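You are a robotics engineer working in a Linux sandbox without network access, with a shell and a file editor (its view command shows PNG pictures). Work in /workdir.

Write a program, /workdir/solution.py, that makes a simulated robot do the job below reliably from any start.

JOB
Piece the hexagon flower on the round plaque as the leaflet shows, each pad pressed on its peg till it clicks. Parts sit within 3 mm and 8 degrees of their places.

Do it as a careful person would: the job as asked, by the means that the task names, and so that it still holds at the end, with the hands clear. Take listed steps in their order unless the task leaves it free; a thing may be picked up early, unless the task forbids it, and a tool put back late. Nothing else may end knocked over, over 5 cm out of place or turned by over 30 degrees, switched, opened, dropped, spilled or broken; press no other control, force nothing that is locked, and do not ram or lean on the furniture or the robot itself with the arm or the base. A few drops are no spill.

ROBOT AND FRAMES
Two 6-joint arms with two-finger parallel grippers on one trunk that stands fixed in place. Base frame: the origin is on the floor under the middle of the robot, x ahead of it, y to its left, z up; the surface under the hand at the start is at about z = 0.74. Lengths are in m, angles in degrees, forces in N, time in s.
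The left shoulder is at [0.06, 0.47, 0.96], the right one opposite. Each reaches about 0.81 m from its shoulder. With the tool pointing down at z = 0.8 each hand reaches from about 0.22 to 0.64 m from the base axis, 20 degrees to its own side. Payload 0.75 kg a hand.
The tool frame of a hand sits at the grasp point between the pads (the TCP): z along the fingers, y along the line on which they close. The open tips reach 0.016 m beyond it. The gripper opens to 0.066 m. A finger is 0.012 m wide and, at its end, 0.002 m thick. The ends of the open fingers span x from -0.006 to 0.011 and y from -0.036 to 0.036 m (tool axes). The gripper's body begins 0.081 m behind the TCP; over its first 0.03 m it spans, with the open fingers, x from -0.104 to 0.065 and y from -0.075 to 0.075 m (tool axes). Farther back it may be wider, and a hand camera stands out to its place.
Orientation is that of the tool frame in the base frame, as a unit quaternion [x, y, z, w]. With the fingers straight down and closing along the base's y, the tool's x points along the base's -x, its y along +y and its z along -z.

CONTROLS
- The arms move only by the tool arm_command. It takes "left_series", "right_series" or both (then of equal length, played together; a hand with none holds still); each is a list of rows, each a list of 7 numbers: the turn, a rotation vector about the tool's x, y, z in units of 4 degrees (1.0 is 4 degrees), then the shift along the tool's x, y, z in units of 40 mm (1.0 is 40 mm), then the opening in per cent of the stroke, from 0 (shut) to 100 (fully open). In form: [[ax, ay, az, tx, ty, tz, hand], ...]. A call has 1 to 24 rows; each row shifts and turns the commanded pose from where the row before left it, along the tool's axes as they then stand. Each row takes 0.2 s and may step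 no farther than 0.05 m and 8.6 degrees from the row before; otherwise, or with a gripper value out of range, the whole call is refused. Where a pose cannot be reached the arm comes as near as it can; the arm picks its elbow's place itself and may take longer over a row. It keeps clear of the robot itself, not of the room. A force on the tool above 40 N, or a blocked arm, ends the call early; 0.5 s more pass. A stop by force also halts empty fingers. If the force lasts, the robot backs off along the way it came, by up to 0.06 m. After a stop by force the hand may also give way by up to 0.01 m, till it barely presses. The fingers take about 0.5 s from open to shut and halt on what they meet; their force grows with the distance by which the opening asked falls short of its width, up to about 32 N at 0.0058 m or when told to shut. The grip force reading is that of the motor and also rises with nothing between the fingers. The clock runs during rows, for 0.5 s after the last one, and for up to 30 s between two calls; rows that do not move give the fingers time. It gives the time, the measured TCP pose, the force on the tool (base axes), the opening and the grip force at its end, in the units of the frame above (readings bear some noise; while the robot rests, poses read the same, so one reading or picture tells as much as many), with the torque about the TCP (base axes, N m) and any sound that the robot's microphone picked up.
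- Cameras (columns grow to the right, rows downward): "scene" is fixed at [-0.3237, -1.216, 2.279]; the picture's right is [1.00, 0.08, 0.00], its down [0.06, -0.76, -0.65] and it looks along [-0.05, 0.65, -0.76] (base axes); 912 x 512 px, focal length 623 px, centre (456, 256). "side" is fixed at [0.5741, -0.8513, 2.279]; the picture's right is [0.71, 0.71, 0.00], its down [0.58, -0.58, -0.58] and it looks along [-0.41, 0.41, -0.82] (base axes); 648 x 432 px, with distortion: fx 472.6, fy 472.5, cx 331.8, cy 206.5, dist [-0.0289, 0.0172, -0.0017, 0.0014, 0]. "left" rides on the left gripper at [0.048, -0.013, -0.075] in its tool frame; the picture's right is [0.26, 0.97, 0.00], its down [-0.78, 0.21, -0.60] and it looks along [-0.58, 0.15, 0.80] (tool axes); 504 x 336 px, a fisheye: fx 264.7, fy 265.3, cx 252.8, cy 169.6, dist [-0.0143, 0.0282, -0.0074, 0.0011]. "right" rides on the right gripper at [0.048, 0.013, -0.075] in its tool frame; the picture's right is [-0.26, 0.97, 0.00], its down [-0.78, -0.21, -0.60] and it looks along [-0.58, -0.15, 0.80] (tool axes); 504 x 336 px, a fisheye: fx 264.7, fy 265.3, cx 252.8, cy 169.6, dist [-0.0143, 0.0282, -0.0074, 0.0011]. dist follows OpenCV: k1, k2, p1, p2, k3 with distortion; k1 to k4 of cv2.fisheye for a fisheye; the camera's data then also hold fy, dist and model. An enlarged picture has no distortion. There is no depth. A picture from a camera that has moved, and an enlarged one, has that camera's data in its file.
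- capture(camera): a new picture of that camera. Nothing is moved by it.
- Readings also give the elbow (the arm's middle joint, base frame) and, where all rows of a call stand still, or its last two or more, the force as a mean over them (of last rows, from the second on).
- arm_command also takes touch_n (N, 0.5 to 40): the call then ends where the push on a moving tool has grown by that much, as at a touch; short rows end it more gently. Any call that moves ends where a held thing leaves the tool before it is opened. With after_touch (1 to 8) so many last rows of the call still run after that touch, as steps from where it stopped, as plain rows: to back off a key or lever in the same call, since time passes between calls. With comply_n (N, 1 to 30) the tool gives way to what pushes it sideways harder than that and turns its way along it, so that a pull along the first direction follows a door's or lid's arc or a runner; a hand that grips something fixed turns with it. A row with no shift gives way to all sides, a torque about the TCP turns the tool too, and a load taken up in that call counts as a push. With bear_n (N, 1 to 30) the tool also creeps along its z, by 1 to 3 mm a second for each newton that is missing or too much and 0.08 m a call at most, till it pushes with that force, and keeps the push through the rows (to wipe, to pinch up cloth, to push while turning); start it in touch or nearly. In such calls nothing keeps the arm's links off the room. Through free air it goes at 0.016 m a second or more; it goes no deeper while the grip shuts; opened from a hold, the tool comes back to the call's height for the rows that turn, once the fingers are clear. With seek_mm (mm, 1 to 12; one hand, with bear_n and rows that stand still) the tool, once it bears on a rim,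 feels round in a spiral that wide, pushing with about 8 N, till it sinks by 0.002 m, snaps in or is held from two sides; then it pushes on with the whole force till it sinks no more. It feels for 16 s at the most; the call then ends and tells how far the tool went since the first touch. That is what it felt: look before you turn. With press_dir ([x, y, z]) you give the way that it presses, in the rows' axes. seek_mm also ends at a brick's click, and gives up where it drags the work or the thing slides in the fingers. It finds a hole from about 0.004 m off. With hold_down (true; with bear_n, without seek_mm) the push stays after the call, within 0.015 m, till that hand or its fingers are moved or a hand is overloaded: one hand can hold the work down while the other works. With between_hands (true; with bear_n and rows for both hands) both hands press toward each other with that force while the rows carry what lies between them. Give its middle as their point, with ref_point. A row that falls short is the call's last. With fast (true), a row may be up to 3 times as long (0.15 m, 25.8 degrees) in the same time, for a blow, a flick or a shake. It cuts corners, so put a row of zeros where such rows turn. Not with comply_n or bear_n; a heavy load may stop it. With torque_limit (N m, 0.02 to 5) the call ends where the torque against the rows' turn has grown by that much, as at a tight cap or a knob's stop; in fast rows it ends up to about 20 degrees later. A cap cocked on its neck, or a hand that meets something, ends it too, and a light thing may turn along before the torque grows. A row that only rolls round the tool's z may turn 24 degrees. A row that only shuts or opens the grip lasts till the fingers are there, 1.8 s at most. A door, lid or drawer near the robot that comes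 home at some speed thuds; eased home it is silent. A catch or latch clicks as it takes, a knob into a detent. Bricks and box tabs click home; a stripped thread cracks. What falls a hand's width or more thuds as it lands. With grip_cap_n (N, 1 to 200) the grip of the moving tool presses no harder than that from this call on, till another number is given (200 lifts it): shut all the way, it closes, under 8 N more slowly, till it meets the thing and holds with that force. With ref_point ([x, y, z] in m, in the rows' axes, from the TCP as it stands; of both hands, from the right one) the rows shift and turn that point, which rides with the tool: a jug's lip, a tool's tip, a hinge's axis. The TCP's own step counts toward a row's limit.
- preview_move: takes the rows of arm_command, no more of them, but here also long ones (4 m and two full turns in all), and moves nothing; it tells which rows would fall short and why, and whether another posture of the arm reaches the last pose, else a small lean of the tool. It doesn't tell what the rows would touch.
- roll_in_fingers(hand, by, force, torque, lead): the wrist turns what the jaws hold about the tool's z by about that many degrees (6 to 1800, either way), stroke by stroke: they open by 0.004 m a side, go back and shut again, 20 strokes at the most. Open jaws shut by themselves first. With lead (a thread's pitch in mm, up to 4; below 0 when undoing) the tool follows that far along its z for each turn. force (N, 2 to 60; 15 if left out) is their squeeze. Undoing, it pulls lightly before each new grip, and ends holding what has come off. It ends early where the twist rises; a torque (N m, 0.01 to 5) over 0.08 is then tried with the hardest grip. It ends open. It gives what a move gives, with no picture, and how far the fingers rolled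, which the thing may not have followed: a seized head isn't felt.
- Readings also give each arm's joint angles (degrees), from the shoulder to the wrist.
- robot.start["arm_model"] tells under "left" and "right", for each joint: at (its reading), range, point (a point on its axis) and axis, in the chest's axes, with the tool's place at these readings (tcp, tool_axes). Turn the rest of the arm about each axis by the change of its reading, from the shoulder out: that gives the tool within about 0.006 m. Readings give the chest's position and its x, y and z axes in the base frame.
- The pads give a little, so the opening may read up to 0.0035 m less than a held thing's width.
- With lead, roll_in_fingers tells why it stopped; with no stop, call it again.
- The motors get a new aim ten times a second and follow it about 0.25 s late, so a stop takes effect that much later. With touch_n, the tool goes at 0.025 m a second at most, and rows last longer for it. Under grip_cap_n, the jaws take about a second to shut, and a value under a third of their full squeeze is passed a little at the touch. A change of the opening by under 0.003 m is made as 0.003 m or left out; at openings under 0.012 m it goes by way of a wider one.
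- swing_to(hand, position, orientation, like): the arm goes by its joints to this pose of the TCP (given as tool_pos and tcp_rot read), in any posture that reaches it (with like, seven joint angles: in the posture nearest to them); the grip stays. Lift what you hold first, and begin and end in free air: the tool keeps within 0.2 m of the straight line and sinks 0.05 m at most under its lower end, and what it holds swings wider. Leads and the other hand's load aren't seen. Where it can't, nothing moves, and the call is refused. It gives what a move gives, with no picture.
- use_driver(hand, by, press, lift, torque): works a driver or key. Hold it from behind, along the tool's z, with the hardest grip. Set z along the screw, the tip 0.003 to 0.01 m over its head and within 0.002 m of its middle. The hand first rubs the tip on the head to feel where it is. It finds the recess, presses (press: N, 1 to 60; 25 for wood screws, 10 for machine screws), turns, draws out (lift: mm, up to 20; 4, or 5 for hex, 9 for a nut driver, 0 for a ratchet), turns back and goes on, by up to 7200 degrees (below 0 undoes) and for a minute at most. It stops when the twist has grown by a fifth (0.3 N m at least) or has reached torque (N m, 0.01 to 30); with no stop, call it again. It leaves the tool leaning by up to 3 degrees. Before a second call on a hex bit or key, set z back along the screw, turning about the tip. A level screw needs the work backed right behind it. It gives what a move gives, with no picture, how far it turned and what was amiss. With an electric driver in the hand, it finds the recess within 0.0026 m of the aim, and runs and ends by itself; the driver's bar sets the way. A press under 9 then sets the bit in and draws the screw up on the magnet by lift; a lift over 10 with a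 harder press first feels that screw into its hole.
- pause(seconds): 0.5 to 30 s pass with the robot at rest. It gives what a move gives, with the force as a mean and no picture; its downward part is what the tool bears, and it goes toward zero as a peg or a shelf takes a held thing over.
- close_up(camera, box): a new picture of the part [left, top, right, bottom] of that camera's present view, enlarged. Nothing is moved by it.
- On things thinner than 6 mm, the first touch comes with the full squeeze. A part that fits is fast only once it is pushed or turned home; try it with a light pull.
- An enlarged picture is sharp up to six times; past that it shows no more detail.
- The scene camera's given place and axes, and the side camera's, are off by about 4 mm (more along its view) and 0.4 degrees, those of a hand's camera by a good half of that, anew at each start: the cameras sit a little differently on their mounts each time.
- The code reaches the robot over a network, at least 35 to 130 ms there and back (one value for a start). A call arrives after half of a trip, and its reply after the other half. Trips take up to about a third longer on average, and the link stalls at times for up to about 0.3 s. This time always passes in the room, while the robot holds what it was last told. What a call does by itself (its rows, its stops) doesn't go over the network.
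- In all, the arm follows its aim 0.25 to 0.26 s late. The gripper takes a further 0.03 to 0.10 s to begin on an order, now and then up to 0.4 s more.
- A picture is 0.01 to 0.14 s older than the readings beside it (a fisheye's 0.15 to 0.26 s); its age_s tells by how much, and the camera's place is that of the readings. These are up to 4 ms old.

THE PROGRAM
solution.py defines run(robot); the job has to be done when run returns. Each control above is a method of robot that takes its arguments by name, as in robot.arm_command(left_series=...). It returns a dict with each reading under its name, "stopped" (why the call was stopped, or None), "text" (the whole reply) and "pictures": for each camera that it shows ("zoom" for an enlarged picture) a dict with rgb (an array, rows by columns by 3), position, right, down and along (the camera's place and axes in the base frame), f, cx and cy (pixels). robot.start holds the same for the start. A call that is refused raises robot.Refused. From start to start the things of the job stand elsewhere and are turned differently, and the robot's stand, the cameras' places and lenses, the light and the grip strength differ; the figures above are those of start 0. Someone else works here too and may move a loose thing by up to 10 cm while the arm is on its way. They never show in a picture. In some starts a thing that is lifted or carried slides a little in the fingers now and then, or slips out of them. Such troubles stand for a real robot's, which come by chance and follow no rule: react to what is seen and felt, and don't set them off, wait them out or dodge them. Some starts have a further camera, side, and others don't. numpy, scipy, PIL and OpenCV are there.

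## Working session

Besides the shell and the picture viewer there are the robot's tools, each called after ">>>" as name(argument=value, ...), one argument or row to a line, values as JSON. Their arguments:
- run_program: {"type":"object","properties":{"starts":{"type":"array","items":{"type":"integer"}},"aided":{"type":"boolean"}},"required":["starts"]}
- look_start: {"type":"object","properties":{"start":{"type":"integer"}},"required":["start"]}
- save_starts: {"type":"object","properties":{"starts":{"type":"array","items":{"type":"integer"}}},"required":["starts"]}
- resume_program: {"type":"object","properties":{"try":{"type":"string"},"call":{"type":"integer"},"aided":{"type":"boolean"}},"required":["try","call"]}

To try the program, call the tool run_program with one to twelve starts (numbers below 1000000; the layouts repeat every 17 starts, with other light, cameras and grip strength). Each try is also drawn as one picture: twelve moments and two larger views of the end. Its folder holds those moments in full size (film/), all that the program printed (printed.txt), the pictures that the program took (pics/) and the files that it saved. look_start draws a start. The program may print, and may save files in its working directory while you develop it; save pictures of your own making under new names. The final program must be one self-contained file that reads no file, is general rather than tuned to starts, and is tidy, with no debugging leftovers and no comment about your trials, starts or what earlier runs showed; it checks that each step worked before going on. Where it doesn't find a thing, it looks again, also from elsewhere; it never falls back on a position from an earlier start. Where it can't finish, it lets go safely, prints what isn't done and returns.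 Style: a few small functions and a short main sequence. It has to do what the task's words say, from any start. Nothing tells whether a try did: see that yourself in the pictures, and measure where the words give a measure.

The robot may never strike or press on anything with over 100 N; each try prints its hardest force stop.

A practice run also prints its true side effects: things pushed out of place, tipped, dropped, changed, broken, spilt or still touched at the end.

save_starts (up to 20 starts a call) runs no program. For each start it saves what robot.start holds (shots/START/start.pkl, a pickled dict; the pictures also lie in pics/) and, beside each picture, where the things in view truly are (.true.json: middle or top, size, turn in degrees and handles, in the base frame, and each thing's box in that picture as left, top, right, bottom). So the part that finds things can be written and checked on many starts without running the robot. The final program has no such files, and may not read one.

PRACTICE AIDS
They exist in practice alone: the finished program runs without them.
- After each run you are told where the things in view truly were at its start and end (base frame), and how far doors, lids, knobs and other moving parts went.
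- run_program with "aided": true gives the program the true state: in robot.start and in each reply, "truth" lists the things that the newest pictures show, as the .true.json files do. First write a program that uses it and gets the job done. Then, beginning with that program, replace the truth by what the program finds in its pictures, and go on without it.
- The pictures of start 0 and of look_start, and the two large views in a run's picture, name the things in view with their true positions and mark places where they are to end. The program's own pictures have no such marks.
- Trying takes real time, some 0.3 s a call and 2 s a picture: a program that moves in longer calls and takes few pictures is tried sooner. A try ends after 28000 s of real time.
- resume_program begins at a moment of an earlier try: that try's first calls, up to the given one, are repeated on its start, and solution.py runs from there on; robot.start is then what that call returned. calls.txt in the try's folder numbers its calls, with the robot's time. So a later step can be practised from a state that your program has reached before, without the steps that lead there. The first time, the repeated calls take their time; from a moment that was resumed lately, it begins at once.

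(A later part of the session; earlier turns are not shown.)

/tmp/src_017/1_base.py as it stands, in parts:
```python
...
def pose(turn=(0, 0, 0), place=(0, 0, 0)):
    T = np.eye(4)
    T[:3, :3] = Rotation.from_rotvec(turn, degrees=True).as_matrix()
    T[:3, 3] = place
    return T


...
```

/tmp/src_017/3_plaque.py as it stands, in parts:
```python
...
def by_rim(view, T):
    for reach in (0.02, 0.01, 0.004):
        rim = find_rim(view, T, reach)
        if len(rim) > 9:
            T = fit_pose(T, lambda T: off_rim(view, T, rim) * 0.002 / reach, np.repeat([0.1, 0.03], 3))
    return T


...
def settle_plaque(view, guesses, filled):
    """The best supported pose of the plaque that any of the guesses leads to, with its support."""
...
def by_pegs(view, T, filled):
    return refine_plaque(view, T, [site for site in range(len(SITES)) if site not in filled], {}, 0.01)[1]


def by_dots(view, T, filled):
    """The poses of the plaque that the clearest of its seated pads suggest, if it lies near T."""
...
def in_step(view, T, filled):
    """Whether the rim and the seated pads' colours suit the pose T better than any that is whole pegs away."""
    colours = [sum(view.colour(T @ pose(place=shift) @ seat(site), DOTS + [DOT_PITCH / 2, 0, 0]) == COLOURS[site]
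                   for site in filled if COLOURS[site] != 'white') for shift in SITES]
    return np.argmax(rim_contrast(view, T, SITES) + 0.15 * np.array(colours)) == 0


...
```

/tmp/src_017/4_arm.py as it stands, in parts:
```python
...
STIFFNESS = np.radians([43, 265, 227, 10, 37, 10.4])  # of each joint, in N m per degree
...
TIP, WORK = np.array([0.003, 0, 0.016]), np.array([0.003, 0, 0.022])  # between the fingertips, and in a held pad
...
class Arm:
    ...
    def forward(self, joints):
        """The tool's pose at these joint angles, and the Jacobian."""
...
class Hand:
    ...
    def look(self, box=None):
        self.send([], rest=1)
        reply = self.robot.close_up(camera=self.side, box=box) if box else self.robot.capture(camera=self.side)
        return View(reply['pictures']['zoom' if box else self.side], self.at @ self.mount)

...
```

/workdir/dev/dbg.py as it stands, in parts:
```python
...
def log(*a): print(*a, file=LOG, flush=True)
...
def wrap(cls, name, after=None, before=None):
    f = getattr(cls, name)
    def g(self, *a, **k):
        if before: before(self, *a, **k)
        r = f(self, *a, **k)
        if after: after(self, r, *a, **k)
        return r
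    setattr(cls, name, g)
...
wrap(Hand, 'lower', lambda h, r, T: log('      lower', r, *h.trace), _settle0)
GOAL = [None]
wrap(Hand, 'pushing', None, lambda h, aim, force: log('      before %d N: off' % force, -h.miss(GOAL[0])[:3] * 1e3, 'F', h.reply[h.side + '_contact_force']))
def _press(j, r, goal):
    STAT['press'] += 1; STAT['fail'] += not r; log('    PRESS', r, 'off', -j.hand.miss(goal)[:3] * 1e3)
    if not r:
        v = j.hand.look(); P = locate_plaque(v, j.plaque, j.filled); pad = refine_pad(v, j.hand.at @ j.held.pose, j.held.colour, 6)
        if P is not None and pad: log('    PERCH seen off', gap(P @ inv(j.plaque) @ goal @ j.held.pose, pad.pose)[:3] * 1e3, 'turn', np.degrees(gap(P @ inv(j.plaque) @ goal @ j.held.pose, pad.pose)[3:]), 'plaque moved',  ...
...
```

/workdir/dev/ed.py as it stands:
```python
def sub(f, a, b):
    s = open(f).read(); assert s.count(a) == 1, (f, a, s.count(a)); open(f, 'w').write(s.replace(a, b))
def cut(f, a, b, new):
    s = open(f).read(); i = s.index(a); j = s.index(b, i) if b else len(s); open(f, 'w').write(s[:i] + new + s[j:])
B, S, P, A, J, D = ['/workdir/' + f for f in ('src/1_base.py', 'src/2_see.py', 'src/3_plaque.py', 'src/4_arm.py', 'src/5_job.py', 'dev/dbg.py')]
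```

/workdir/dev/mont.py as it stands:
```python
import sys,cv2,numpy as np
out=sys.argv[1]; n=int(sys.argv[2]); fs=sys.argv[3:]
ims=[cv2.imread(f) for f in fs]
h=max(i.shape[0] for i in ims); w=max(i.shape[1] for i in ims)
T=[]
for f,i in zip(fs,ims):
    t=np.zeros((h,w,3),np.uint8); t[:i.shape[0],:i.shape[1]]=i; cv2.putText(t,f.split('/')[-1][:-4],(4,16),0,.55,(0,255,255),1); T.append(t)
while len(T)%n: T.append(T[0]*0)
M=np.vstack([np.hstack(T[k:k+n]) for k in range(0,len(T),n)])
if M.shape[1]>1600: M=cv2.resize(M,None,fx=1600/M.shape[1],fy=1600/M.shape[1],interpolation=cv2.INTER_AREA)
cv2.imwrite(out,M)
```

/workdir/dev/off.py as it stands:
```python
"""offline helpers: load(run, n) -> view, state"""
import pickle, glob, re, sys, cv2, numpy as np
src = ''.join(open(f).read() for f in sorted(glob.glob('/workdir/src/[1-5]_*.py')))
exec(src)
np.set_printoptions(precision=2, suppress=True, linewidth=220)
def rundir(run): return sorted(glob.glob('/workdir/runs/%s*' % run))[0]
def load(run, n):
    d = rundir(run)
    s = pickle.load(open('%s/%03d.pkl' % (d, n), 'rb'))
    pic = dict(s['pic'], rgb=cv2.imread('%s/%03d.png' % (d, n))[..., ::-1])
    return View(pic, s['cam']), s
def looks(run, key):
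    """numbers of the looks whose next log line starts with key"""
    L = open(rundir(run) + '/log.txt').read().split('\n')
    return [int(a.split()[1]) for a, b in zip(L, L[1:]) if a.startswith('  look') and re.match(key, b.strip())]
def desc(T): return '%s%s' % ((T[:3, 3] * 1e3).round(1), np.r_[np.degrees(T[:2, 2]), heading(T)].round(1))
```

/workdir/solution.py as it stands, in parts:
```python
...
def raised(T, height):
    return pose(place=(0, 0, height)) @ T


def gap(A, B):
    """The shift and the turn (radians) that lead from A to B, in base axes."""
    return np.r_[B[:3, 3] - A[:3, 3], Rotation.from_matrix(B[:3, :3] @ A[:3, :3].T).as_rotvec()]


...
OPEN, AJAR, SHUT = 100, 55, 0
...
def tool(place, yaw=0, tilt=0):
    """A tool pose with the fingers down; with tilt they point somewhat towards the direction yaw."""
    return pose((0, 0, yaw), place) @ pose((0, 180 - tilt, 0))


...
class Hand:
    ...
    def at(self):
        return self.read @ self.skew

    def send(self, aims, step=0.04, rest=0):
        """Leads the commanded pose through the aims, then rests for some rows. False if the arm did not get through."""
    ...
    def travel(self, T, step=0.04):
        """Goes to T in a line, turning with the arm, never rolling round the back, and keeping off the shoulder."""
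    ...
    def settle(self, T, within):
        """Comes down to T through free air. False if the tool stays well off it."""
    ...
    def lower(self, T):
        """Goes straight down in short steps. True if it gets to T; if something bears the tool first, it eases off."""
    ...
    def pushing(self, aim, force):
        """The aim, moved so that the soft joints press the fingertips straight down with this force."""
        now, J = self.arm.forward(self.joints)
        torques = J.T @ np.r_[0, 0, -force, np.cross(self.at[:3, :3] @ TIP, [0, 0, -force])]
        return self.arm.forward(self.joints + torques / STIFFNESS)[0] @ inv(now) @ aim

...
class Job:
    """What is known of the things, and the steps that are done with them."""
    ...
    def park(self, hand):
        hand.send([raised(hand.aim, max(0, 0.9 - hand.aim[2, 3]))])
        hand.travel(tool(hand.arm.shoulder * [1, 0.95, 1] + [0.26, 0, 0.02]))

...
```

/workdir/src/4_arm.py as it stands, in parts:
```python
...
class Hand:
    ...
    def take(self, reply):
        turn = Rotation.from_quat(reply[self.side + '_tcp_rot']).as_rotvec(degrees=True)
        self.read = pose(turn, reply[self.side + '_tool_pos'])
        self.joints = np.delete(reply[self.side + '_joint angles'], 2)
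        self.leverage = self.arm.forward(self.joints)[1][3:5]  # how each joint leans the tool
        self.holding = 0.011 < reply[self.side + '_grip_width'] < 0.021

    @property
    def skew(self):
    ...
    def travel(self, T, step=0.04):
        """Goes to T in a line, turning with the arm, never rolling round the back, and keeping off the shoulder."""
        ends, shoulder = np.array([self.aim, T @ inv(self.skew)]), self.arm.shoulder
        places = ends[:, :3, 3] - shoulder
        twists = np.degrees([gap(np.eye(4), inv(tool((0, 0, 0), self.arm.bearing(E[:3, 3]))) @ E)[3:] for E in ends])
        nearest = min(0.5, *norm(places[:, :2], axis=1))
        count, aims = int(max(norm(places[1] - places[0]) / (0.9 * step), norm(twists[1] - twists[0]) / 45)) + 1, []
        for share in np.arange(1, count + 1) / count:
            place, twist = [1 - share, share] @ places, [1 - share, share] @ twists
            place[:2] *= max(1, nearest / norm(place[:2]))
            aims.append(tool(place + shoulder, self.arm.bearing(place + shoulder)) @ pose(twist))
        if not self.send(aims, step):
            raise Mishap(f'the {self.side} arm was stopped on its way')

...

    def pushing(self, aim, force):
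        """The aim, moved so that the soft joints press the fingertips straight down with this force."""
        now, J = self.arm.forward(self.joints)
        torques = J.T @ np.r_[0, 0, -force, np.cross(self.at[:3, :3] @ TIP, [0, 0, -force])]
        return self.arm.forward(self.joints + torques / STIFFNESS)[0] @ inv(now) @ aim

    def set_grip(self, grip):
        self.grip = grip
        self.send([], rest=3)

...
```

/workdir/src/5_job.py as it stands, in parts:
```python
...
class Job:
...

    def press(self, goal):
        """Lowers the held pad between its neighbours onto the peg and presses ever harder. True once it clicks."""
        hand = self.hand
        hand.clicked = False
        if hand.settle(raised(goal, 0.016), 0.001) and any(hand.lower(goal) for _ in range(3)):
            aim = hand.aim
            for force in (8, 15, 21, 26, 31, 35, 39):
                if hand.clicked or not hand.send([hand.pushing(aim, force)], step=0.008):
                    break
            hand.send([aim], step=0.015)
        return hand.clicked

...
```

```bash
cd /workdir; cat dev/press.py; for r in runs/01[357]_start*; do echo -n "$r: "; awk '/before [0-9]+ N/{l=$2} /PRESS/{printf "%s%s ", l, ($2=="True"?"":"x"); l="-"}' $r/log.txt; echo; done
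```

```text
"""press.py RUN..: one line per press: hand, shoulder, trace, result, plaque shift at the next look"""
import sys, re, glob, numpy as np
num = lambda s: [float(x) for x in re.findall(r'-?\d+\.?\d*', s)]
for run in sys.argv[1:]:
    L = open(sorted(glob.glob('/workdir/runs/%s*' % run))[0] + '/log.txt').read().split('\n')
    print('==', run); last = {}
    for i, l in enumerate(L):
        if l.startswith('  look'): look = l
        if l.startswith('    plaque') and 'UNSEEN' not in l: last['before'] = num(l)
        if l.startswith('PLAN'): plan = l
        if l.startswith('      lower'): lower = l
        if l.startswith('    PRESS'):
            nxt = next((m for m in L[i:] if m.startswith('    plaque')), None)
            befores = [num(m) for m in L[i - 9:i] if m.startswith('      before')]
            d = np.array(num(nxt)[:6]) - last['before'][:6] if nxt else np.zeros(6)
            print(look.split()[1], look.split()[2][0], 'q2', num(look.split('q')[1])[1], 'tilt', plan.split('tilt')[1].split()[0], 'site', plan.split('site')[1].split()[0], l.split()[1][0], 'low', lower.split()[-1], 'N', befores[-1][0] if befores else '-', 'end', num(l), 'plq', d[[0, 1, 2, 5]].round(1))
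runs/013_start0: 15 15 21 15 15 21 15 15 21 15 21 21 -x 26 -x 21 8 15 15 -x 21 15 
runs/013_start12: 21 21 21 15 15 15 -x 31 -x 15 21 -x 15 -x 21 -x 21 15 15 8 21 -x 21 -x 15 -x 26 
runs/013_start14: 15 21 15 -x 15 15 21 21 21 8 26 15 21 -x 21 - 15 -x 15 15 -x 15 21 
runs/013_start21: 15 21 15 -x 21 15 21 21 15 21 21 21 -x -x 15 21 15 21 21 15 21 26 
runs/013_start33: x 21 31 21 26 21 21 35 21 15 21 15 -x -x 31 -x 21 8 26 21 21 -x -x 21 21 
runs/013_start5: 21 15 26 21 21 21 15 - 15 21 -x 15 15 -x 15 8 15 15 21 8 15 
runs/013_start7: 8 15 21 -x 15 21 15 21 15 21 21 -x 8 - 21 26 26 21 21 21 26 
runs/013_start8: 21 21 15 15 21 21 15 21 21 21 -x -x 21 15 21 21 21 15 15 8 21 
runs/015_start15: 15 21 21 21 15 21 15 26 21 21 15 31 26 21 21 15 15 21 26 
runs/015_start17: 15 21 21 21 26 8 26 15 21 15 21 21 21 21 26 15 15 31 15 
runs/015_start19: 21 21 21 15 - 21 26 21 21 26 26 21 15 21 15 15 15 21 21 
runs/015_start22: 21 21 21 15 -x 21 21 15 15 21 21 21 15x 15 15 8 15 26 21 8 8 
runs/015_start27: 21 21 21 21 21 21 21 21 21 35x 21 15 21 21 26 21 15 21 21 35 
runs/015_start28: 15 15 15 21 15 26 21 15 21 35x 31 21 21 21 -x 15 21 15 21 21 21 
runs/015_start29: 21 15 15 26 21 35 21 21 21 15 21 21 21 15 21 21 21 15 21 
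runs/015_start9: 21 21 21 26 15 8 21 15 21 21 26 21 15 21 26 21 26 21 21 
runs/017_start18: 15 8 21 21 15 21 15 21 26 15 21 15 - 15 21 15 21 15 15 
runs/017_start20: 26 21 26 26 21 21 21 15 15 21 21 21 39x 
runs/017_start23: 21 15 15 15 26 39 15 21 26 21 21 21 21 26 21 21 21 21 21 
runs/017_start24: 15 - 21 21 8 15 15 21 8 15 15 21 15 21 8 15 15 21 15 
runs/017_start26: 21 21 21 26 - 15 35 - 21 39x 15 26 15 21 21 35 15 31 26 21 
runs/017_start32: 15 15 21 21 26 39x 39 21 8 26 15 15 26 26 21 21 21 21 21 15 
```

```bash
cd /workdir; python3 dev/mont.py v/a.png 3 runs/017_start20/195.png runs/017_start20/196.png runs/017_start20/197.png; ls runs/017_start20/pics | tail -3
```

```text
991_left.png
998_left.json
998_left.png
```

View /workdir/v/a.png

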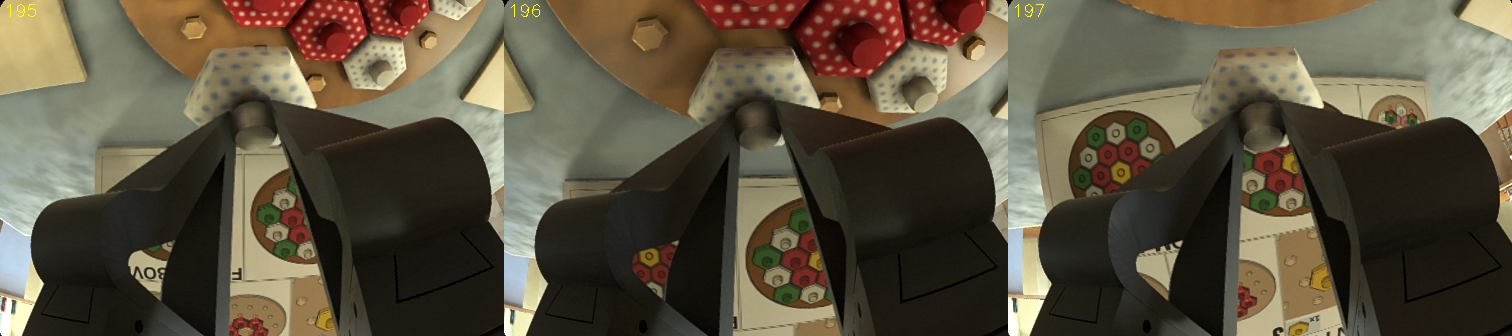

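```bash
cd /workdir
cat > dev/e_reset.py <<'EOF'

np.set_printoptions(precision=1, suppress=True, linewidth=200)
def run(robot):
    job = Job(robot)
    for hand in job.hands: job.park(hand)
    hand = job.hands[1]
    take = hand.take
    def tk(reply): take(reply); hand.reply = reply
    hand.take = tk
    hand.grip = SHUT
    T = tool((0.50, -0.47, 0.80), 0, 21)
    for reach, forces in ((0.5, (31, 35, 39, 42)), (0.62, (26, 31, 35, 39, 42))):
        T = tool((reach, -0.47, 0.80), 0, 21)
        hand.travel(T); hand.settle(raised(T, -0.02), 0.002); hand.lower(raised(T, -0.08))
        print('touch', hand.at[:3, 3] * 1e3)
        for top in forces:
            aim, was = hand.aim, hand.read
            for force in [f for f in (8, 15, 21, 26, 31, 35, 39, 42) if f <= top]:
                ok = hand.send([hand.pushing(aim, force)], step=0.008)
                if not ok: break
            g = gap(hand.read, hand.aim); F = hand.reply['right_contact_force']; t1 = hand.reply['text']
            ok2 = hand.send([aim], step=0.015)
            print(top, ok, ok2, 'gap', g[:3] * 1e3, 'deg', np.degrees(norm(g[3:])).round(1), F, 'back', gap(was, hand.read)[:3] * 1e3, np.degrees(norm(gap(was, hand.read)[3:])).round(1))
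            if norm(gap(was, hand.read)[:3]) > 0.02 or not ok:
                print(t1[-500:] if not ok else '', '|||', hand.reply['text'][:900]); hand.aim = hand.read; break
        hand.send([raised(hand.aim, 0.06)])
EOF
cat src/[1-5]_*.py dev/e_reset.py > solution.py; python3 - <<'EOF'
import json,glob
for f in glob.glob('/workdir/shots/3/pics/*scene*.true.json')+glob.glob('/workdir/shots/3/*scene*.true.json'):
    d=json.load(open(f)); print(f); print(str(d)[:2500])
EOF
```

```text
/workdir/shots/3/pics/000_scene.true.json
{'time_s': 0.0, 'things': [{'name': 'round plaque', 'centre': [0.452, -0.017, 0.751], 'size': [0.26, 0.26, 0.022], 'yaw': 5.0, 'tilt': 0, 'foot_top_z': [0.74, 0.762], 'box': [171, 254, 266, 315]}, {'name': 'hexagon pad', 'centre': [0.285, 0.206, 0.761], 'size': [0.046, 0.053, 0.026], 'yaw': -90.0, 'tilt': 0, 'foot_top_z': [0.748, 0.773], 'box': [237, 338, 257, 354]}, {'name': 'hexagon pad', 'centre': [0.361, -0.226, 0.761], 'size': [0.046, 0.053, 0.026], 'yaw': -90.0, 'tilt': 0, 'foot_top_z': [0.748, 0.773], 'box': [267, 228, 284, 240]}, {'name': 'hexagon pad', 'centre': [0.439, 0.354, 0.761], 'size': [0.046, 0.053, 0.026], 'yaw': -90.0, 'tilt': 0, 'foot_top_z': [0.748, 0.773], 'box': [154, 376, 175, 394]}, {'name': 'hexagon pad', 'centre': [0.261, -0.215, 0.761], 'size': [0.046, 0.053, 0.026], 'yaw': 128.0, 'tilt': 0, 'foot_top_z': [0.748, 0.773], 'box': [297, 233, 314, 247]}, {'name': 'hexagon pad', 'centre': [0.438, -0.3, 0.761], 'size': [0.046, 0.053, 0.026], 'yaw': -90.0, 'tilt': 0, 'foot_top_z': [0.748, 0.773], 'box': [251, 210, 268, 222]}, {'name': 'hexagon pad', 'centre': [0.361, 0.372, 0.761], 'size': [0.046, 0.053, 0.026], 'yaw': 99.0, 'tilt': 0, 'foot_top_z': [0.748, 0.773], 'box': [180, 386, 203, 404]}, {'name': 'hexagon pad', 'centre':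 [0.439, 0.28, 0.761], 'size': [0.046, 0.053, 0.026], 'yaw': -90.0, 'tilt': 0, 'foot_top_z': [0.748, 0.773], 'box': [167, 353, 188, 370]}, {'name': 'hexagon pad', 'centre': [0.563, 0.174, 0.758], 'size': [0.046, 0.053, 0.026], 'yaw': -26.0, 'tilt': 13, 'foot_top_z': [0.739, 0.778], 'box': [142, 317, 161, 333]}, {'name': 'hexagon pad', 'centre': [0.285, 0.28, 0.761], 'size': [0.046, 0.053, 0.026], 'yaw': -90.0, 'tilt': 0, 'foot_top_z': [0.748, 0.773], 'box': [225, 360, 246, 377]}, {'name': 'hexagon pad', 'centre': [0.346, -0.409, 0.761], 'size': [0.046, 0.053, 0.026], 'yaw': 66.0, 'tilt': 0, 'foot_top_z': [0.748, 0.773], 'box': [291, 191, 307, 204]}, {'name': 'hexagon pad', 'centre': [0.285, 0.354, 0.761], 'size': [0.046, 0.053, 0.026], 'yaw': -90.0, 'tilt': 0, 'foot_top_z': [0.748, 0.773], 'box': [213, 383, 235, 402]}, {'name': 'hexagon pad', 'centre': [0.475, -0.4, 0.761], 'size': [0.046, 0.053, 0.026], 'yaw': -22.0, 'tilt': 0, 'foot_top_z': [0.748, 0.773], 'box': [251, 189, 268, 201]}, {'name': 'hexagon pad', 'centre': [0.284, -0.3, 0.761], 'size': [0.046, 0.053, 0.026], 'yaw': -90.0, 'tilt': 0, 'foot_top_z': [0.748, 0.773], 'box': [299, 215, 315, 227]}, {'name': 'hexagon pad', 'centre': [0.518, -0.245, 0.761],
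```

>>> run_program(
  starts=[3],
)

```text
start 3: the program ran to its end; ended at 105 s after 98 calls; force stops 0; side effects: none; picture: runs/018_start3/film.png
truly, at the start (base frame, m): round plaque middle [0.452, -0.017, 0.751], turned 5.0 degrees; hexagon pad middle [0.285, 0.206, 0.761], turned -90.0 degrees; hexagon pad middle [0.361, -0.226, 0.761], turned -90.0 degrees; hexagon pad middle [0.439, 0.354, 0.761], turned -90.0 degrees; hexagon pad middle [0.261, -0.215, 0.761], turned 128.0 degrees; hexagon pad middle [0.438, -0.3, 0.761], turned -90.0 degrees; hexagon pad middle [0.361, 0.372, 0.761], turned 99.0 degrees; hexagon pad middle [0.439, 0.28, 0.761], turned -90.0 degrees; hexagon pad middle [0.563, 0.174, 0.758], turned -26.0 degrees; hexagon pad middle [0.285, 0.28, 0.761], turned -90.0 degrees; hexagon pad middle [0.346, -0.409, 0.761], turned 66.0 degrees; hexagon pad middle [0.285, 0.354, 0.761], turned -90.0 degrees; hexagon pad middle [0.475, -0.4, 0.761], turned -22.0 degrees; hexagon pad middle [0.284, -0.3, 0.761], turned -90.0 degrees; hexagon pad middle [0.518, -0.245, 0.761], turned 146.0 degrees; hexagon pad middle [0.439, 0.206, 0.761], turned -90.0 degrees
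truly, at the end (base frame, m): round plaque middle [0.452, -0.017, 0.751], turned 5.0 degrees; hexagon pad middle [0.285, 0.206, 0.761], turned -90.0 degrees; hexagon pad middle [0.361, -0.226, 0.761], turned -90.0 degrees; hexagon pad middle [0.439, 0.354, 0.761], turned -90.0 degrees; hexagon pad middle [0.261, -0.215, 0.761], turned 128.0 degrees; hexagon pad middle [0.438, -0.3, 0.761], turned -90.0 degrees; hexagon pad middle [0.361, 0.372, 0.761], turned 99.0 degrees; hexagon pad middle [0.439, 0.28, 0.761], turned -90.0 degrees; hexagon pad middle [0.563, 0.174, 0.758], turned -26.0 degrees; hexagon pad middle [0.285, 0.28, 0.761], turned -90.0 degrees; hexagon pad middle [0.346, -0.409, 0.761], turned 66.0 degrees; hexagon pad middle [0.285, 0.354, 0.761], turned -90.0 degrees; hexagon pad middle [0.475, -0.4, 0.761], turned -22.0 degrees; hexagon pad middle [0.284, -0.3, 0.761], turned -90.0 degrees; hexagon pad middle [0.518, -0.245, 0.761], turned 146.0 degrees; hexagon pad middle [0.439, 0.206, 0.761], turned -90.0 degrees
touch [ 499.8 -469.5  759. ]
31 True True gap [-37.2  -5.5 -33.1] deg 7.9 [9.2, 0.1, 22.1] back [ 0.  -0.1 -0.1] 0.4
35 True True gap [-42.3  -5.6 -36.9] deg 8.9 [11.1, -0.2, 23.6] back [0. 0. 0.] 0.2
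39 True True gap [-47.2  -5.6 -40.5] deg 10.0 [9.2, 0.8, 26.2] back [-0.1  0.   0.1] 0.1
42 True True gap [-50.9  -5.5 -43.1] deg 10.6 [10.5, -0.4, 26.6] back [ 0.  -0.1 -0.1] 0.2
touch [ 622.  -469.8  758.9]
26 True True gap [-37.   -2.3 -45.3] deg 8.1 [7.5, -0.3, 19.4] back [-0.1  0.   0. ] 0.3
31 True True gap [-44.2  -2.3 -52.9] deg 9.5 [6.7, -0.5, 22.2] back [-0.1  0.   0.1] 0.2
35 True True gap [-49.9  -2.3 -58.8] deg 10.6 [12.4, -0.7, 26.6] back [-0.2  0.   0. ] 0.2
39 True True gap [-55.9  -2.4 -64.7] deg 11.9 [4.2, -1.4, 29.1] back [0. 0. 0.] 0.2
42 True True gap [-60.2  -2.5 -68.9] deg 12.9 [14.6, -2.1, 30.9] back [-0.1  0.   0. ] 0.1
```

```bash
cd /workdir
cat > solution.py <<'EOF'
def run(robot):
    print(robot.start['text'])
    r = robot.arm_command(right_series=[[0, 0, 0, 0, 0, 0, 0]] * 2)
    print('-----'); print(r['text'])
EOF
```

```text
(no output)
```

>>> resume_program(
  try="017_start20",
  call=1090,
)

```text
start 20: the program ran to its end; ended at 1719 s after 1 calls; force stops 0; side effects: flower white4 is still touched; picture: runs/019_start20/film.png
truly, at the start (base frame, m): round plaque middle [0.452, -0.017, 0.751], turned 5.0 degrees; hexagon pad middle [0.285, 0.206, 0.761], turned -90.0 degrees; hexagon pad middle [0.361, -0.226, 0.761], turned -90.0 degrees; hexagon pad middle [0.439, 0.354, 0.761], turned -90.0 degrees; hexagon pad middle [0.261, -0.215, 0.761], turned 128.0 degrees; hexagon pad middle [0.438, -0.3, 0.761], turned -90.0 degrees; hexagon pad middle [0.361, 0.372, 0.761], turned 99.0 degrees; hexagon pad middle [0.439, 0.28, 0.761], turned -90.0 degrees; hexagon pad middle [0.563, 0.174, 0.758], turned -26.0 degrees; hexagon pad middle [0.285, 0.28, 0.761], turned -90.0 degrees; hexagon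 pad middle [0.346, -0.409, 0.761], turned 66.0 degrees; hexagon pad middle [0.285, 0.354, 0.761], turned -90.0 degrees; hexagon pad middle [0.475, -0.4, 0.761], turned -22.0 degrees; hexagon pad middle [0.284, -0.3, 0.761], turned -90.0 degrees; hexagon pad middle [0.518, -0.245, 0.761], turned 146.0 degrees; hexagon pad middle [0.439, 0.206, 0.761], turned -90.0 degrees
truly, at the end (base frame, m): round plaque middle [0.452, -0.017, 0.751], turned 6.0 degrees; hexagon pad middle [0.452, -0.017, 0.769], turned 6.0 degrees; hexagon pad middle [0.48, -0.056, 0.769], turned -175.0 degrees; hexagon pad middle [0.424, 0.022, 0.769], turned -54.0 degrees; hexagon pad middle [0.432, -0.06, 0.769], turned 65.0 degrees; hexagon pad middle [0.5, -0.012, 0.769], turned -114.0 degrees; hexagon pad middle [0.404, -0.021, 0.769], turned 65.0 degrees; hexagon pad middle [0.472, 0.027, 0.769], turned -114.0 degrees; hexagon pad middle [0.52, 0.032, 0.769], turned -54.0 degrees; hexagon pad middle [0.284, 0.28, 0.761], turned -90.0 degrees; hexagon pad middle [0.46, -0.099, 0.769], turned 65.0 degrees; hexagon pad middle [0.285, 0.354, 0.761], turned -90.0 degrees; hexagon pad middle [0.376, 0.018, 0.769], turned 66.0 degrees; hexagon pad middle [0.285, -0.3, 0.761], turned -90.0 degrees; hexagon pad middle [0.559, -0.036, 0.843], turned 125.0 degrees; hexagon pad middle [0.439, 0.206, 0.761], turned -90.0 degrees
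clock: 1717.5
left_tool_pos: [0.3177, 0.4448, 0.9784]
left_tcp_rot: [-0.002, 1.0, -0.016, -0.002]
left_contact_force: [1.6, -0.4, -0.6]
left_torque: [-0.01, -0.03, -0.04]
left_grip_width: 0.0661
left_gripper_force: 0.1
left_joint angles: [4.2, -16.5, 0.0, 123.3, 1.9, 73.4, 3.8]
left_elbow: [0.032, 0.472, 1.2651]
right_tool_pos: [0.5506, -0.0343, 0.8606]
right_tcp_rot: [-0.164, 0.945, 0.081, 0.273]
right_contact_force: [0.9, 0.2, -5.0]
right_torque: [0.0, 0.04, 0.04]
right_grip_width: 0.0154
right_gripper_force: 27.0
right_joint angles: [44.6, 48.6, 0.0, 58.0, -14.7, 42.7, 33.0]
right_elbow: [0.2479, -0.2838, 1.114]
right joints allow a turn about the tool's z of: [140.0, -210.0]
chest position: [-0.0001, 0.0001, 0.9599]
chest axes: [[1.0, 0.0, 0.0], [0.0, 1.0, 0.0], [0.0, 0.0, 1.0]]
-----
clock: 1718.5
left_tool_pos: [0.3177, 0.4448, 0.9784]
left_tcp_rot: [-0.002, 1.0, -0.016, -0.002]
left_contact_force: [1.8, 0.1, -0.7]
left_mean force: [1.74, 0.08, -0.64]
left_torque: [-0.02, -0.05, -0.06]
left_grip_width: 0.0661
left_gripper_force: 0.1
left_joint angles: [4.2, -16.5, 0.0, 123.3, 1.9, 73.4, 3.8]
left_elbow: [0.032, 0.472, 1.2651]
right_tool_pos: [0.5512, -0.0339, 0.8616]
right_tcp_rot: [-0.163, 0.944, 0.081, 0.274]
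right_contact_force: [0.9, 0.6, -4.3]
right_mean force: [0.29, 0.29, -5.15]
right_torque: [0.09, -0.05, 0.07]
right_grip_width: 0.0154
right_gripper_force: 26.9
right_joint angles: [44.6, 48.6, 0.0, 57.9, -14.7, 42.7, 33.0]
right_elbow: [0.2479, -0.2838, 1.114]
right joints allow a turn about the tool's z of: [140.0, -210.0]
chest position: [-0.0001, 0.0001, 0.9599]
chest axes: [[1.0, 0.0, 0.0], [0.0, 1.0, 0.0], [0.0, 0.0, 1.0]]
```

>>> resume_program(
  try="017_start20",
  call=1089,
)

```text
start 20: the program ran to its end; ended at 1717 s after 1 calls; force stops 0; side effects: flower white4 is still touched; picture: runs/020_start20/film.png
truly, at the start (base frame, m): round plaque middle [0.452, -0.017, 0.751], turned 5.0 degrees; hexagon pad middle [0.285, 0.206, 0.761], turned -90.0 degrees; hexagon pad middle [0.361, -0.226, 0.761], turned -90.0 degrees; hexagon pad middle [0.439, 0.354, 0.761], turned -90.0 degrees; hexagon pad middle [0.261, -0.215, 0.761], turned 128.0 degrees; hexagon pad middle [0.438, -0.3, 0.761], turned -90.0 degrees; hexagon pad middle [0.361, 0.372, 0.761], turned 99.0 degrees; hexagon pad middle [0.439, 0.28, 0.761], turned -90.0 degrees; hexagon pad middle [0.563, 0.174, 0.758], turned -26.0 degrees; hexagon pad middle [0.285, 0.28, 0.761], turned -90.0 degrees; hexagon pad middle [0.346, -0.409, 0.761], turned 66.0 degrees; hexagon pad middle [0.285, 0.354, 0.761], turned -90.0 degrees; hexagon pad middle [0.475, -0.4, 0.761], turned -22.0 degrees; hexagon pad middle [0.284, -0.3, 0.761], turned -90.0 degrees; hexagon pad middle [0.518, -0.245, 0.761], turned 146.0 degrees; hexagon pad middle [0.439, 0.206, 0.761], turned -90.0 degrees
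truly, at the end (base frame, m): round plaque middle [0.451, -0.017, 0.751], turned 5.0 degrees; hexagon pad middle [0.451, -0.017, 0.769], turned 5.0 degrees; hexagon pad middle [0.478, -0.057, 0.769], turned -176.0 degrees; hexagon pad middle [0.423, 0.022, 0.769], turned -55.0 degrees; hexagon pad middle [0.43, -0.061, 0.769], turned 64.0 degrees; hexagon pad middle [0.498, -0.013, 0.769], turned -115.0 degrees; hexagon pad middle [0.403, -0.022, 0.769], turned 65.0 degrees; hexagon pad middle [0.471, 0.026, 0.769], turned -115.0 degrees; hexagon pad middle [0.519, 0.03, 0.769], turned -55.0 degrees; hexagon pad middle [0.284, 0.28, 0.761], turned -90.0 degrees; hexagon pad middle [0.458, -0.1, 0.769], turned 65.0 degrees; hexagon pad middle [0.285, 0.354, 0.761], turned -90.0 degrees; hexagon pad middle [0.375, 0.018, 0.769], turned 65.0 degrees; hexagon pad middle [0.285, -0.3, 0.761], turned -90.0 degrees; hexagon pad middle [0.526, -0.053, 0.771], turned 123.0 degrees; hexagon pad middle [0.439, 0.206, 0.761], turned -90.0 degrees
clock: 1715.0
left_tool_pos: [0.3177, 0.4448, 0.9783]
left_tcp_rot: [-0.002, 1.0, -0.016, -0.002]
left_contact_force: [1.7, -0.4, -0.6]
left_torque: [-0.01, -0.02, -0.04]
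left_grip_width: 0.0661
left_gripper_force: 0.1
left_joint angles: [4.2, -16.5, 0.0, 123.3, 1.9, 73.4, 3.8]
left_elbow: [0.032, 0.472, 1.2651]
right_tool_pos: [0.522, -0.0507, 0.7886]
right_tcp_rot: [-0.147, 0.972, 0.053, 0.176]
right_contact_force: [18.1, 14.0, 32.1]
right_torque: [-0.5, -0.47, 0.02]
right_grip_width: 0.0154
right_gripper_force: 27.0
right_joint angles: [44.4, 54.0, 0.0, 58.2, -9.0, 48.1, 32.0]
right_elbow: [0.2589, -0.2758, 1.088]
right joints allow a turn about the tool's z of: [140.0, -200.0]
chest position: [-0.0003, 0.0004, 0.9599]
chest axes: [[1.0, 0.0, 0.0002], [0.0, 1.0, -0.0004], [-0.0002, 0.0004, 1.0]]
-----
clock: 1716.5
left_tool_pos: [0.3177, 0.4448, 0.9784]
left_tcp_rot: [-0.002, 1.0, -0.016, -0.002]
left_contact_force: [1.9, 0.1, -0.7]
left_mean force: [1.84, 0.04, -0.65]
left_torque: [-0.02, -0.05, -0.05]
left_grip_width: 0.0661
left_gripper_force: 0.1
left_joint angles: [4.2, -16.5, 0.0, 123.3, 1.9, 73.4, 3.8]
left_elbow: [0.032, 0.472, 1.2651]
right_tool_pos: [0.5224, -0.0505, 0.7894]
right_tcp_rot: [-0.147, 0.972, 0.053, 0.177]
right_contact_force: [1.0, 0.7, 1.6]
right_mean force: [0.55, 0.63, 0.93]
right_torque: [-0.02, 0.04, 0.01]
right_grip_width: 0.0154
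right_gripper_force: 26.9
right_joint angles: [44.4, 53.9, 0.0, 58.3, -9.1, 48.0, 32.0]
right_elbow: [0.2578, -0.2759, 1.0889]
right joints allow a turn about the tool's z of: [140.0, -200.0]
chest position: [-0.0001, 0.0001, 0.9599]
chest axes: [[1.0, 0.0, 0.0], [0.0, 1.0, 0.0], [0.0, 0.0, 1.0]]
```

```bash
cd /workdir
cat > dev/lat.py <<'EOF'
import sys, re, glob, numpy as np
np.set_printoptions(precision=0, suppress=True, linewidth=200)
num = lambda s: [float(x) for x in re.findall(r'-?\d+\.?\d*', s)]
rows = []
for d in sorted(sum((glob.glob('/workdir/runs/%s_start*' % r) for r in sys.argv[1:]), [])):
    L = open(d + '/log.txt').read().split('\n'); B = []
    for l in L:
        if l.startswith('  look'): look = l
        if l.startswith('PLAN'): tilt = float(l.split('tilt')[1].split()[0])
        if l.startswith('      before'): B.append(num(l))
        if l.startswith('    PRESS'):
            if B:
                q = num(look.split('q')[1])[:6]; a = np.radians(q[0]); F = np.array(B)[:, 4:7]
                rad = F[:, 0] * np.cos(a) + F[:, 1] * np.sin(a); tan = -F[:, 0] * np.sin(a) + F[:, 1] * np.cos(a)
                rows.append((d[-11:], look.split()[1], B[-1][0], l.split()[1], tilt, q, rad, tan, F[:, 2], np.array(B)[:, 1:4]))
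            B = []
for r in rows:
    if r[2] >= 31: print(r[0], r[1], r[2], r[3], 'tilt', r[4], 'q', np.array(r[5]), 'rad', r[6], 'tan', r[7], 'z', r[8])
for lo, hi in ((-30, 20), (20, 35), (35, 45), (45, 52), (52, 70)):
    S = [r for r in rows if lo <= r[5][1] < hi]
    T = [r for r in S if len(r[6]) >= 3]
    print('q2', lo, hi, len(S), 'mean click %.1f' % np.mean([r[2] for r in S]), 'n>=31', sum(r[2] >= 31 for r in S), 'rad', np.mean([r[6][:3] for r in T], 0), 'z', np.mean([r[8][:3] for r in T], 0), 'tan', np.mean([r[7][:3] for r in T], 0))
for t in sorted({r[4] for r in rows}):
    S = [r for r in rows if r[4] == t]; print('tilt', t, len(S), 'mean click %.1f' % np.mean([r[2] for r in S]), 'n>=31', sum(r[2] >= 31 for r in S))
EOF
python3 dev/lat.py 013 015 016 017
```

```text
013_start12 074 31.0 True tilt 26.0 q [59. 57. 49.  4. 48. -3.] rad [-20.  -2.   2.   2.  21.] tan [0. 1. 0. 0. 1.] z [ 3.  6. 12. 16. 20.]
013_start33 032 31.0 True tilt 0.0 q [ 50.  48.  64.   0.  67. -77.] rad [ 3. -1.  0.  1.  1.] tan [12. -4. -1.  9.  4.] z [10. 18. 25. 26. 33.]
013_start33 057 35.0 True tilt 26.0 q [ 46.  53.  57.   6.  46. -15.] rad [-12.  -4.   1.   4.  14.   2.] tan [0. 0. 1. 0. 1. 1.] z [ 4.  7. 12. 19. 21. 24.]
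013_start33 088 31.0 True tilt 26.0 q [44. 56. 52. -2. 52. -3.] rad [ 0.  0. -0.  0.  1.] tan [-17.   3.  -2. -10. -10.] z [-4.  1.  5. 11. 15.]
015_start15 079 31.0 True tilt 21.0 q [ 56.  50.  63. -13.  49.  29.] rad [-2.  4. 10.  4. 15.] tan [ 1.  0. -2. -1. -2.] z [ 3.  8. 14. 18. 21.]
015_start17 134 31.0 True tilt 8.0 q [ 67.  55.  51.   3.  69. -38.] rad [18.  1. 12. -3.  0.] tan [ 0. -0.  1.  0.  0.] z [-4.  1.  6. 12. 16.]
015_start27 069 35.0 False tilt 21.0 q [ 37.  52.  58.   6.  47. -14.] rad [-1.  1. -0.  2. -2.  4.] tan [  4.  -6.   0.  -6.   2. -17.] z [ 3.  9. 13. 17. 19. 24.]
015_start27 117 35.0 True tilt 26.0 q [ 38.  60.  44.   6.  49. -11.] rad [-1.  2.  6.  3. -3. -1.] tan [  5. -11. -27. -18.   2.  -6.] z [ 3.  8. 11. 18. 21. 25.]
015_start28 069 35.0 False tilt 10.0 q [  58.   50.   62.  -11.   60. -123.] rad [-9. -3.  4.  2.  4.  7.] tan [ 0. -1. -1. -2. -3. -2.] z [ 4.  8. 12. 18. 22. 26.]
015_start28 072 31.0 True tilt 10.0 q [  57.   50.   61.   -8.   62. -125.] rad [ 2. 14. 13. 10. 10.] tan [ 1. -1. -0. -2. -3.] z [ 2.  6. 12. 18. 22.]
015_start29 049 35.0 True tilt 26.0 q [ 55.  51.  60.   7.  42. -10.] rad [-3.  9. 12.  4.  2. 16.] tan [1. 1. 1. 1. 1. 1.] z [-1.  4.  7. 14. 18. 21.]
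016_start20 129 31.0 True tilt 8.0 q [ 54.  54.  52.   3.  65. -17.] rad [-3. -2. -4. -2. -2.] tan [-5. -4. -9. -5. -2.] z [-0.  5. 12. 15. 19.]
016_start23 089 31.0 True tilt 15.0 q [55. 51. 59. -2. 53. -2.] rad [-2. -4. -2. 20.  9.] tan [-1. -1. -1. -1. -1.] z [ 0.  5.  9. 15. 17.]
017_start20 196 39.0 False tilt 21.0 q [ 45.  52.  58. -13.  50.  32.] rad [-14.  -3.   9.  10.   9.  16.  14.] tan [-0. -1. -0. -1. -2. -2. -2.] z [ 5. 12. 15. 20. 24. 27. 28.]
017_start23 095 39.0 True tilt 21.0 q [45. 54. 55.  3. 51. -6.] rad [-1. -0. -0. -1. -0. -1. -2.] tan [  9.  10.  -2.  -2.  -9.   5. -10.] z [ 5. 10. 15. 19. 22. 24. 28.]
017_start26 100 35.0 True tilt 26.0 q [61. 59. 47. -4. 49. -1.] rad [ 1. -2.  3. 11. 13. 11.] tan [-0. -1. -0. -1. -1. -1.] z [ 3.  9. 14. 19. 22. 25.]
017_start26 164 39.0 False tilt 18.0 q [ 58.  57.  48.  13.  65. 125.] rad [-2.  8. 17.  0.  2. 20. -0.] tan [-0.  2.  1.  2.  2.  2.  3.] z [-2.  2.  8. 12. 17. 20. 23.]
017_start26 218 35.0 True tilt 0.0 q [ 34.  25. 107.   0.  47.  49.] rad [-1. -0.  2.  1.  1. -1.] tan [-2. -4. -7. -7. -8. -3.] z [ 4.  8. 16. 20. 24. 26.]
017_start26 228 31.0 True tilt 0.0 q [ 45.  19. 117.   8.  42. -82.] rad [-2. -1. -2. -2. -3.] tan [ 0. -2. -5. -4. -5.] z [ 5.  8. 14. 19. 25.]
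017_start32 095 39.0 False tilt 0.0 q [ 52.  33.  92.   2.  52. -81.] rad [ 2.  0. -1. -2. -3.  0. -2.] tan [ 3.  3. -6. -3.  2.  5.  2.] z [ 9. 16. 22. 27. 30. 33. 37.]
017_start32 098 39.0 True tilt 0.0 q [ 50.  32.  94.   6.  51. -86.] rad [ 1. -1. -0. -3. -3. -1. -3.] tan [ -1.  -2.   3.  -6. -10.   0.  -3.] z [ 4. 12. 18. 23. 26. 30. 35.]
q2 -30 20 7 mean click 21.4 n>=31 1 rad [-1. -0. -1.] z [ 4. 10. 15.] tan [ 1. -2. -2.]
q2 20 35 101 mean click 18.5 n>=31 3 rad [-0. -0.  0.] z [ 4. 11. 17.] tan [ 2. -1. -1.]
q2 35 45 111 mean click 18.2 n>=31 0 rad [-0. -0.  0.] z [ 4. 10. 16.] tan [ 3. -0. -2.]
q2 45 52 101 mean click 19.7 n>=31 6 rad [-2.  0.  2.] z [ 4. 10. 16.] tan [ 3.  0. -2.]
q2 52 70 169 mean click 20.7 n>=31 11 rad [-5.  0.  2.] z [ 4. 10. 15.] tan [ 2. -1. -1.]
tilt 0.0 213 mean click 18.6 n>=31 5
tilt 8.0 77 mean click 19.6 n>=31 2
tilt 10.0 32 mean click 16.4 n>=31 2
tilt 15.0 71 mean click 19.6 n>=31 1
tilt 18.0 7 mean click 18.0 n>=31 1
tilt 21.0 47 mean click 23.2 n>=31 4
tilt 26.0 24 mean click 23.8 n>=31 6
tilt 31.0 12 mean click 20.0 n>=31 0
tilt 36.0 6 mean click 20.0 n>=31 0
```

```bash
cd /workdir; export OMP_NUM_THREADS=1 OPENBLAS_NUM_THREADS=1
python3 - <<'EOF'
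exec(open('/workdir/dev/ed.py').read())
sub(A, """        self.holding = 0.011 < reply[self.side + '_grip_width'] < 0.021
""", """        self.holding = 0.011 < reply[self.side + '_grip_width'] < 0.021
        self.borne = reply[self.side + '_contact_force'][2]
""")
cut(A, "    def pushing(self, aim, force):", "    def set_grip", '''    def push(self, aim, force):
        """Leads the command beyond the aim till the soft joints press the fingertips straight down with this force."""
        (now, J), borne = self.arm.forward(self.joints), self.borne
        torques = J.T @ np.r_[0, 0, -force, np.cross(self.at[:3, :3] @ TIP, [0, 0, -force])]
        done = self.send([self.arm.forward(self.joints + torques / STIFFNESS)[0] @ inv(now) @ aim], step=0.008)
        if borne > 15 and self.borne < 8:  # overloaded between two calls, the robot drops its command without a word
            self.aim, done = self.read, False
        return done

    def press(self):
        """Presses down ever harder till something clicks, then takes the push back."""
        aim = self.aim
        for force in (8, 15, 21, 26, 31, 35, 39):
            if not self.push(aim, force) or self.clicked:
                break
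        if self.borne > 20:
            self.push(aim, force - 5)
        self.send([aim], step=0.015)

''')
sub(A, """        ends, shoulder = np.array([self.aim, T @ inv(self.skew)]), self.arm.shoulder
""", """        if norm(gap(self.read, self.aim)[:3]) > 0.03:
            self.aim = self.read
        ends, shoulder = np.array([self.aim, T @ inv(self.skew)]), self.arm.shoulder
""")
cut(J, "            aim = hand.aim\n            for force", "        return hand.clicked", "            hand.press()\n")
sub(J, "    def press(self, goal):\n        \"\"\"Lowers the held pad between its neighbours onto the peg and presses ever harder. True once it clicks.\"\"\"",
       "    def press(self, goal):\n        \"\"\"Lowers the held pad between its neighbours onto the peg and presses it. True once it clicks.\"\"\"")
sub(D, "wrap(Hand, 'pushing', None,", "wrap(Hand, 'push', lambda h, r, aim, force: r or log('      !! push given up', force, h.reply[h.side + '_contact_force']),")
sub(D, "GOAL = [None]\n", """GOAL = [None]
def _travel0(h, *a, **k):
    g = norm(gap(h.read, h.aim)[:3]); STAT['sag'] = max(STAT.get('sag', 0), round(g * 1e3))
    if g > 0.02: log('      !! sag', gap(h.read, h.aim)[:3] * 1e3)
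wrap(Hand, 'travel', None, _travel0)
""")
EOF
cat > dev/unseen.py <<'EOF'
exec(open('/workdir/dev/off.py').read())
import os
for d in sorted(sum((glob.glob('/workdir/runs/%s_start*' % r) for r in sys.argv[1:]), [])):
    run = os.path.basename(d) + '/'
    L = open(d + '/log.txt').read().split('\n')
    for k, (a, b) in enumerate(zip(L, L[1:])):
        if a.startswith('  look') and 'UNSEEN' in b:
            n = int(a.split()[1]); v, s = load(run, n); T, filled = s['plaque'], s['filled']
            R = by_rim(v, T)
            guesses = [T, by_pegs(v, R, filled), *by_dots(v, R, filled)]
            sup, P = settle_plaque(v, guesses + [R @ pose((0, 0, angle)) for angle in (0, -3, 3, -6, 6)], filled)
            prev = next(m for m in L[k + 2:] if m.strip())
            print(run, n, 'filled', len(filled), 'held', bool(s['held']), 'h %.0f' % (1e3 * (s['at'][2, 3] - T[2, 3])), 'sup %.0f' % sup, 'step', in_step(v, P, filled), desc(inv(T) @ P), flush=True)
EOF
python3 dev/unseen.py 015 016 017
```

```text
Traceback (most recent call last):
  File "/workdir/dev/unseen.py", line 8, in <module>
    n = int(a.split()[1]); v, s = load(run, n); T, filled = s['plaque'], s['filled']
                                  ~~~~^^^^^^^^
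  File "<string>", line 9, in load
NotADirectoryError: [Errno 20] Not a directory: '/workdir/runs/017_start20/001.pkl/057.pkl'
```

```bash
cd /workdir; export OMP_NUM_THREADS=1 OPENBLAS_NUM_THREADS=1; sed -i "s|os.path.basename(d) + '/'|os.path.basename(d)|" dev/unseen.py; sed -i "s|def rundir(run): return .*|def rundir(run): return sorted(glob.glob('/workdir/runs/%s*' % run), key=len)[0]|" dev/off.py; python3 dev/unseen.py 013 015 016 017
```

```text
013_start12 29 filled 1 held True h 45 sup 34 step True [ 0.5  0.7 -0.2][ 0.1 -0.   0. ]
013_start12 31 filled 1 held True h 45 sup 34 step True [-0.3  1.2 -0.3][ 0.2 -0.2  0.3]
013_start12 33 filled 1 held True h 46 sup 34 step True [-0.2  0.9 -0.1][ 0.  -0.   0.4]
013_start12 35 filled 1 held True h 46 sup 34 step True [ 0.5  1.3 -0.1][-0.2 -0.3  0.4]
013_start12 37 filled 1 held True h 44 sup 34 step True [0.  1.3 0.1][ 0.1 -0.   0.4]
013_start12 39 filled 1 held True h 45 sup 34 step True [ 0.1  1.1 -0.1][-0.1 -0.2  0.1]
013_start12 44 filled 1 held True h 43 sup 30 step True [0.4 0.8 0.4][-0.2 -0.  -0.1]
013_start5 24 filled 0 held True h 46 sup 34 step True [-0.7  0.5  0. ][-0.2 -0.  -0.1]
013_start5 26 filled 0 held True h 46 sup 34 step True [-0.4  0.1  0. ][-0.4 -0.4  0.1]
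017_start20 57 filled 2 held True h 48 sup 18 step True [-0.4 -0.3  0.1][ 0.  -0.   0.4]
017_start20 59 filled 2 held True h 48 sup 20 step True [-0.3 -0.3  0.4][0.2 0.1 0.3]
017_start20 60 filled 2 held True h 85 sup 34 step True [ 0.  -0.3  0.2][0.  0.1 0.1]
017_start20 62 filled 2 held True h 51 sup 20 step True [-0.4  5.9  0.1][ 0.   2.  -3.4]
017_start20 64 filled 2 held True h 49 sup 20 step True [-0.2 -0.4 -0.2][-0.1 -0.   0.2]
017_start20 66 filled 2 held True h 50 sup 29 step True [-0.5  0.1  0.4][ 0.1 -0.2 -0. ]
017_start20 68 filled 2 held True h 50 sup 25 step True [-0.3 -0.2  0.2][-0.1 -0.1 -0.1]
017_start20 198 filled 12 held True h 172 sup 0 step True [ 0. -0.  0.][ 0.  0. -0.]
017_start20 199 filled 12 held True h 228 sup 0 step True [ 0. -0.  0.][ 0.  0. -0.]
017_start20 229 filled 12 held True h 180 sup 0 step True [0. 0. 0.][-0.  0.  0.]
017_start20 230 filled 12 held True h 226 sup 0 step True [0. 0. 0.][-0.  0.  0.]
```

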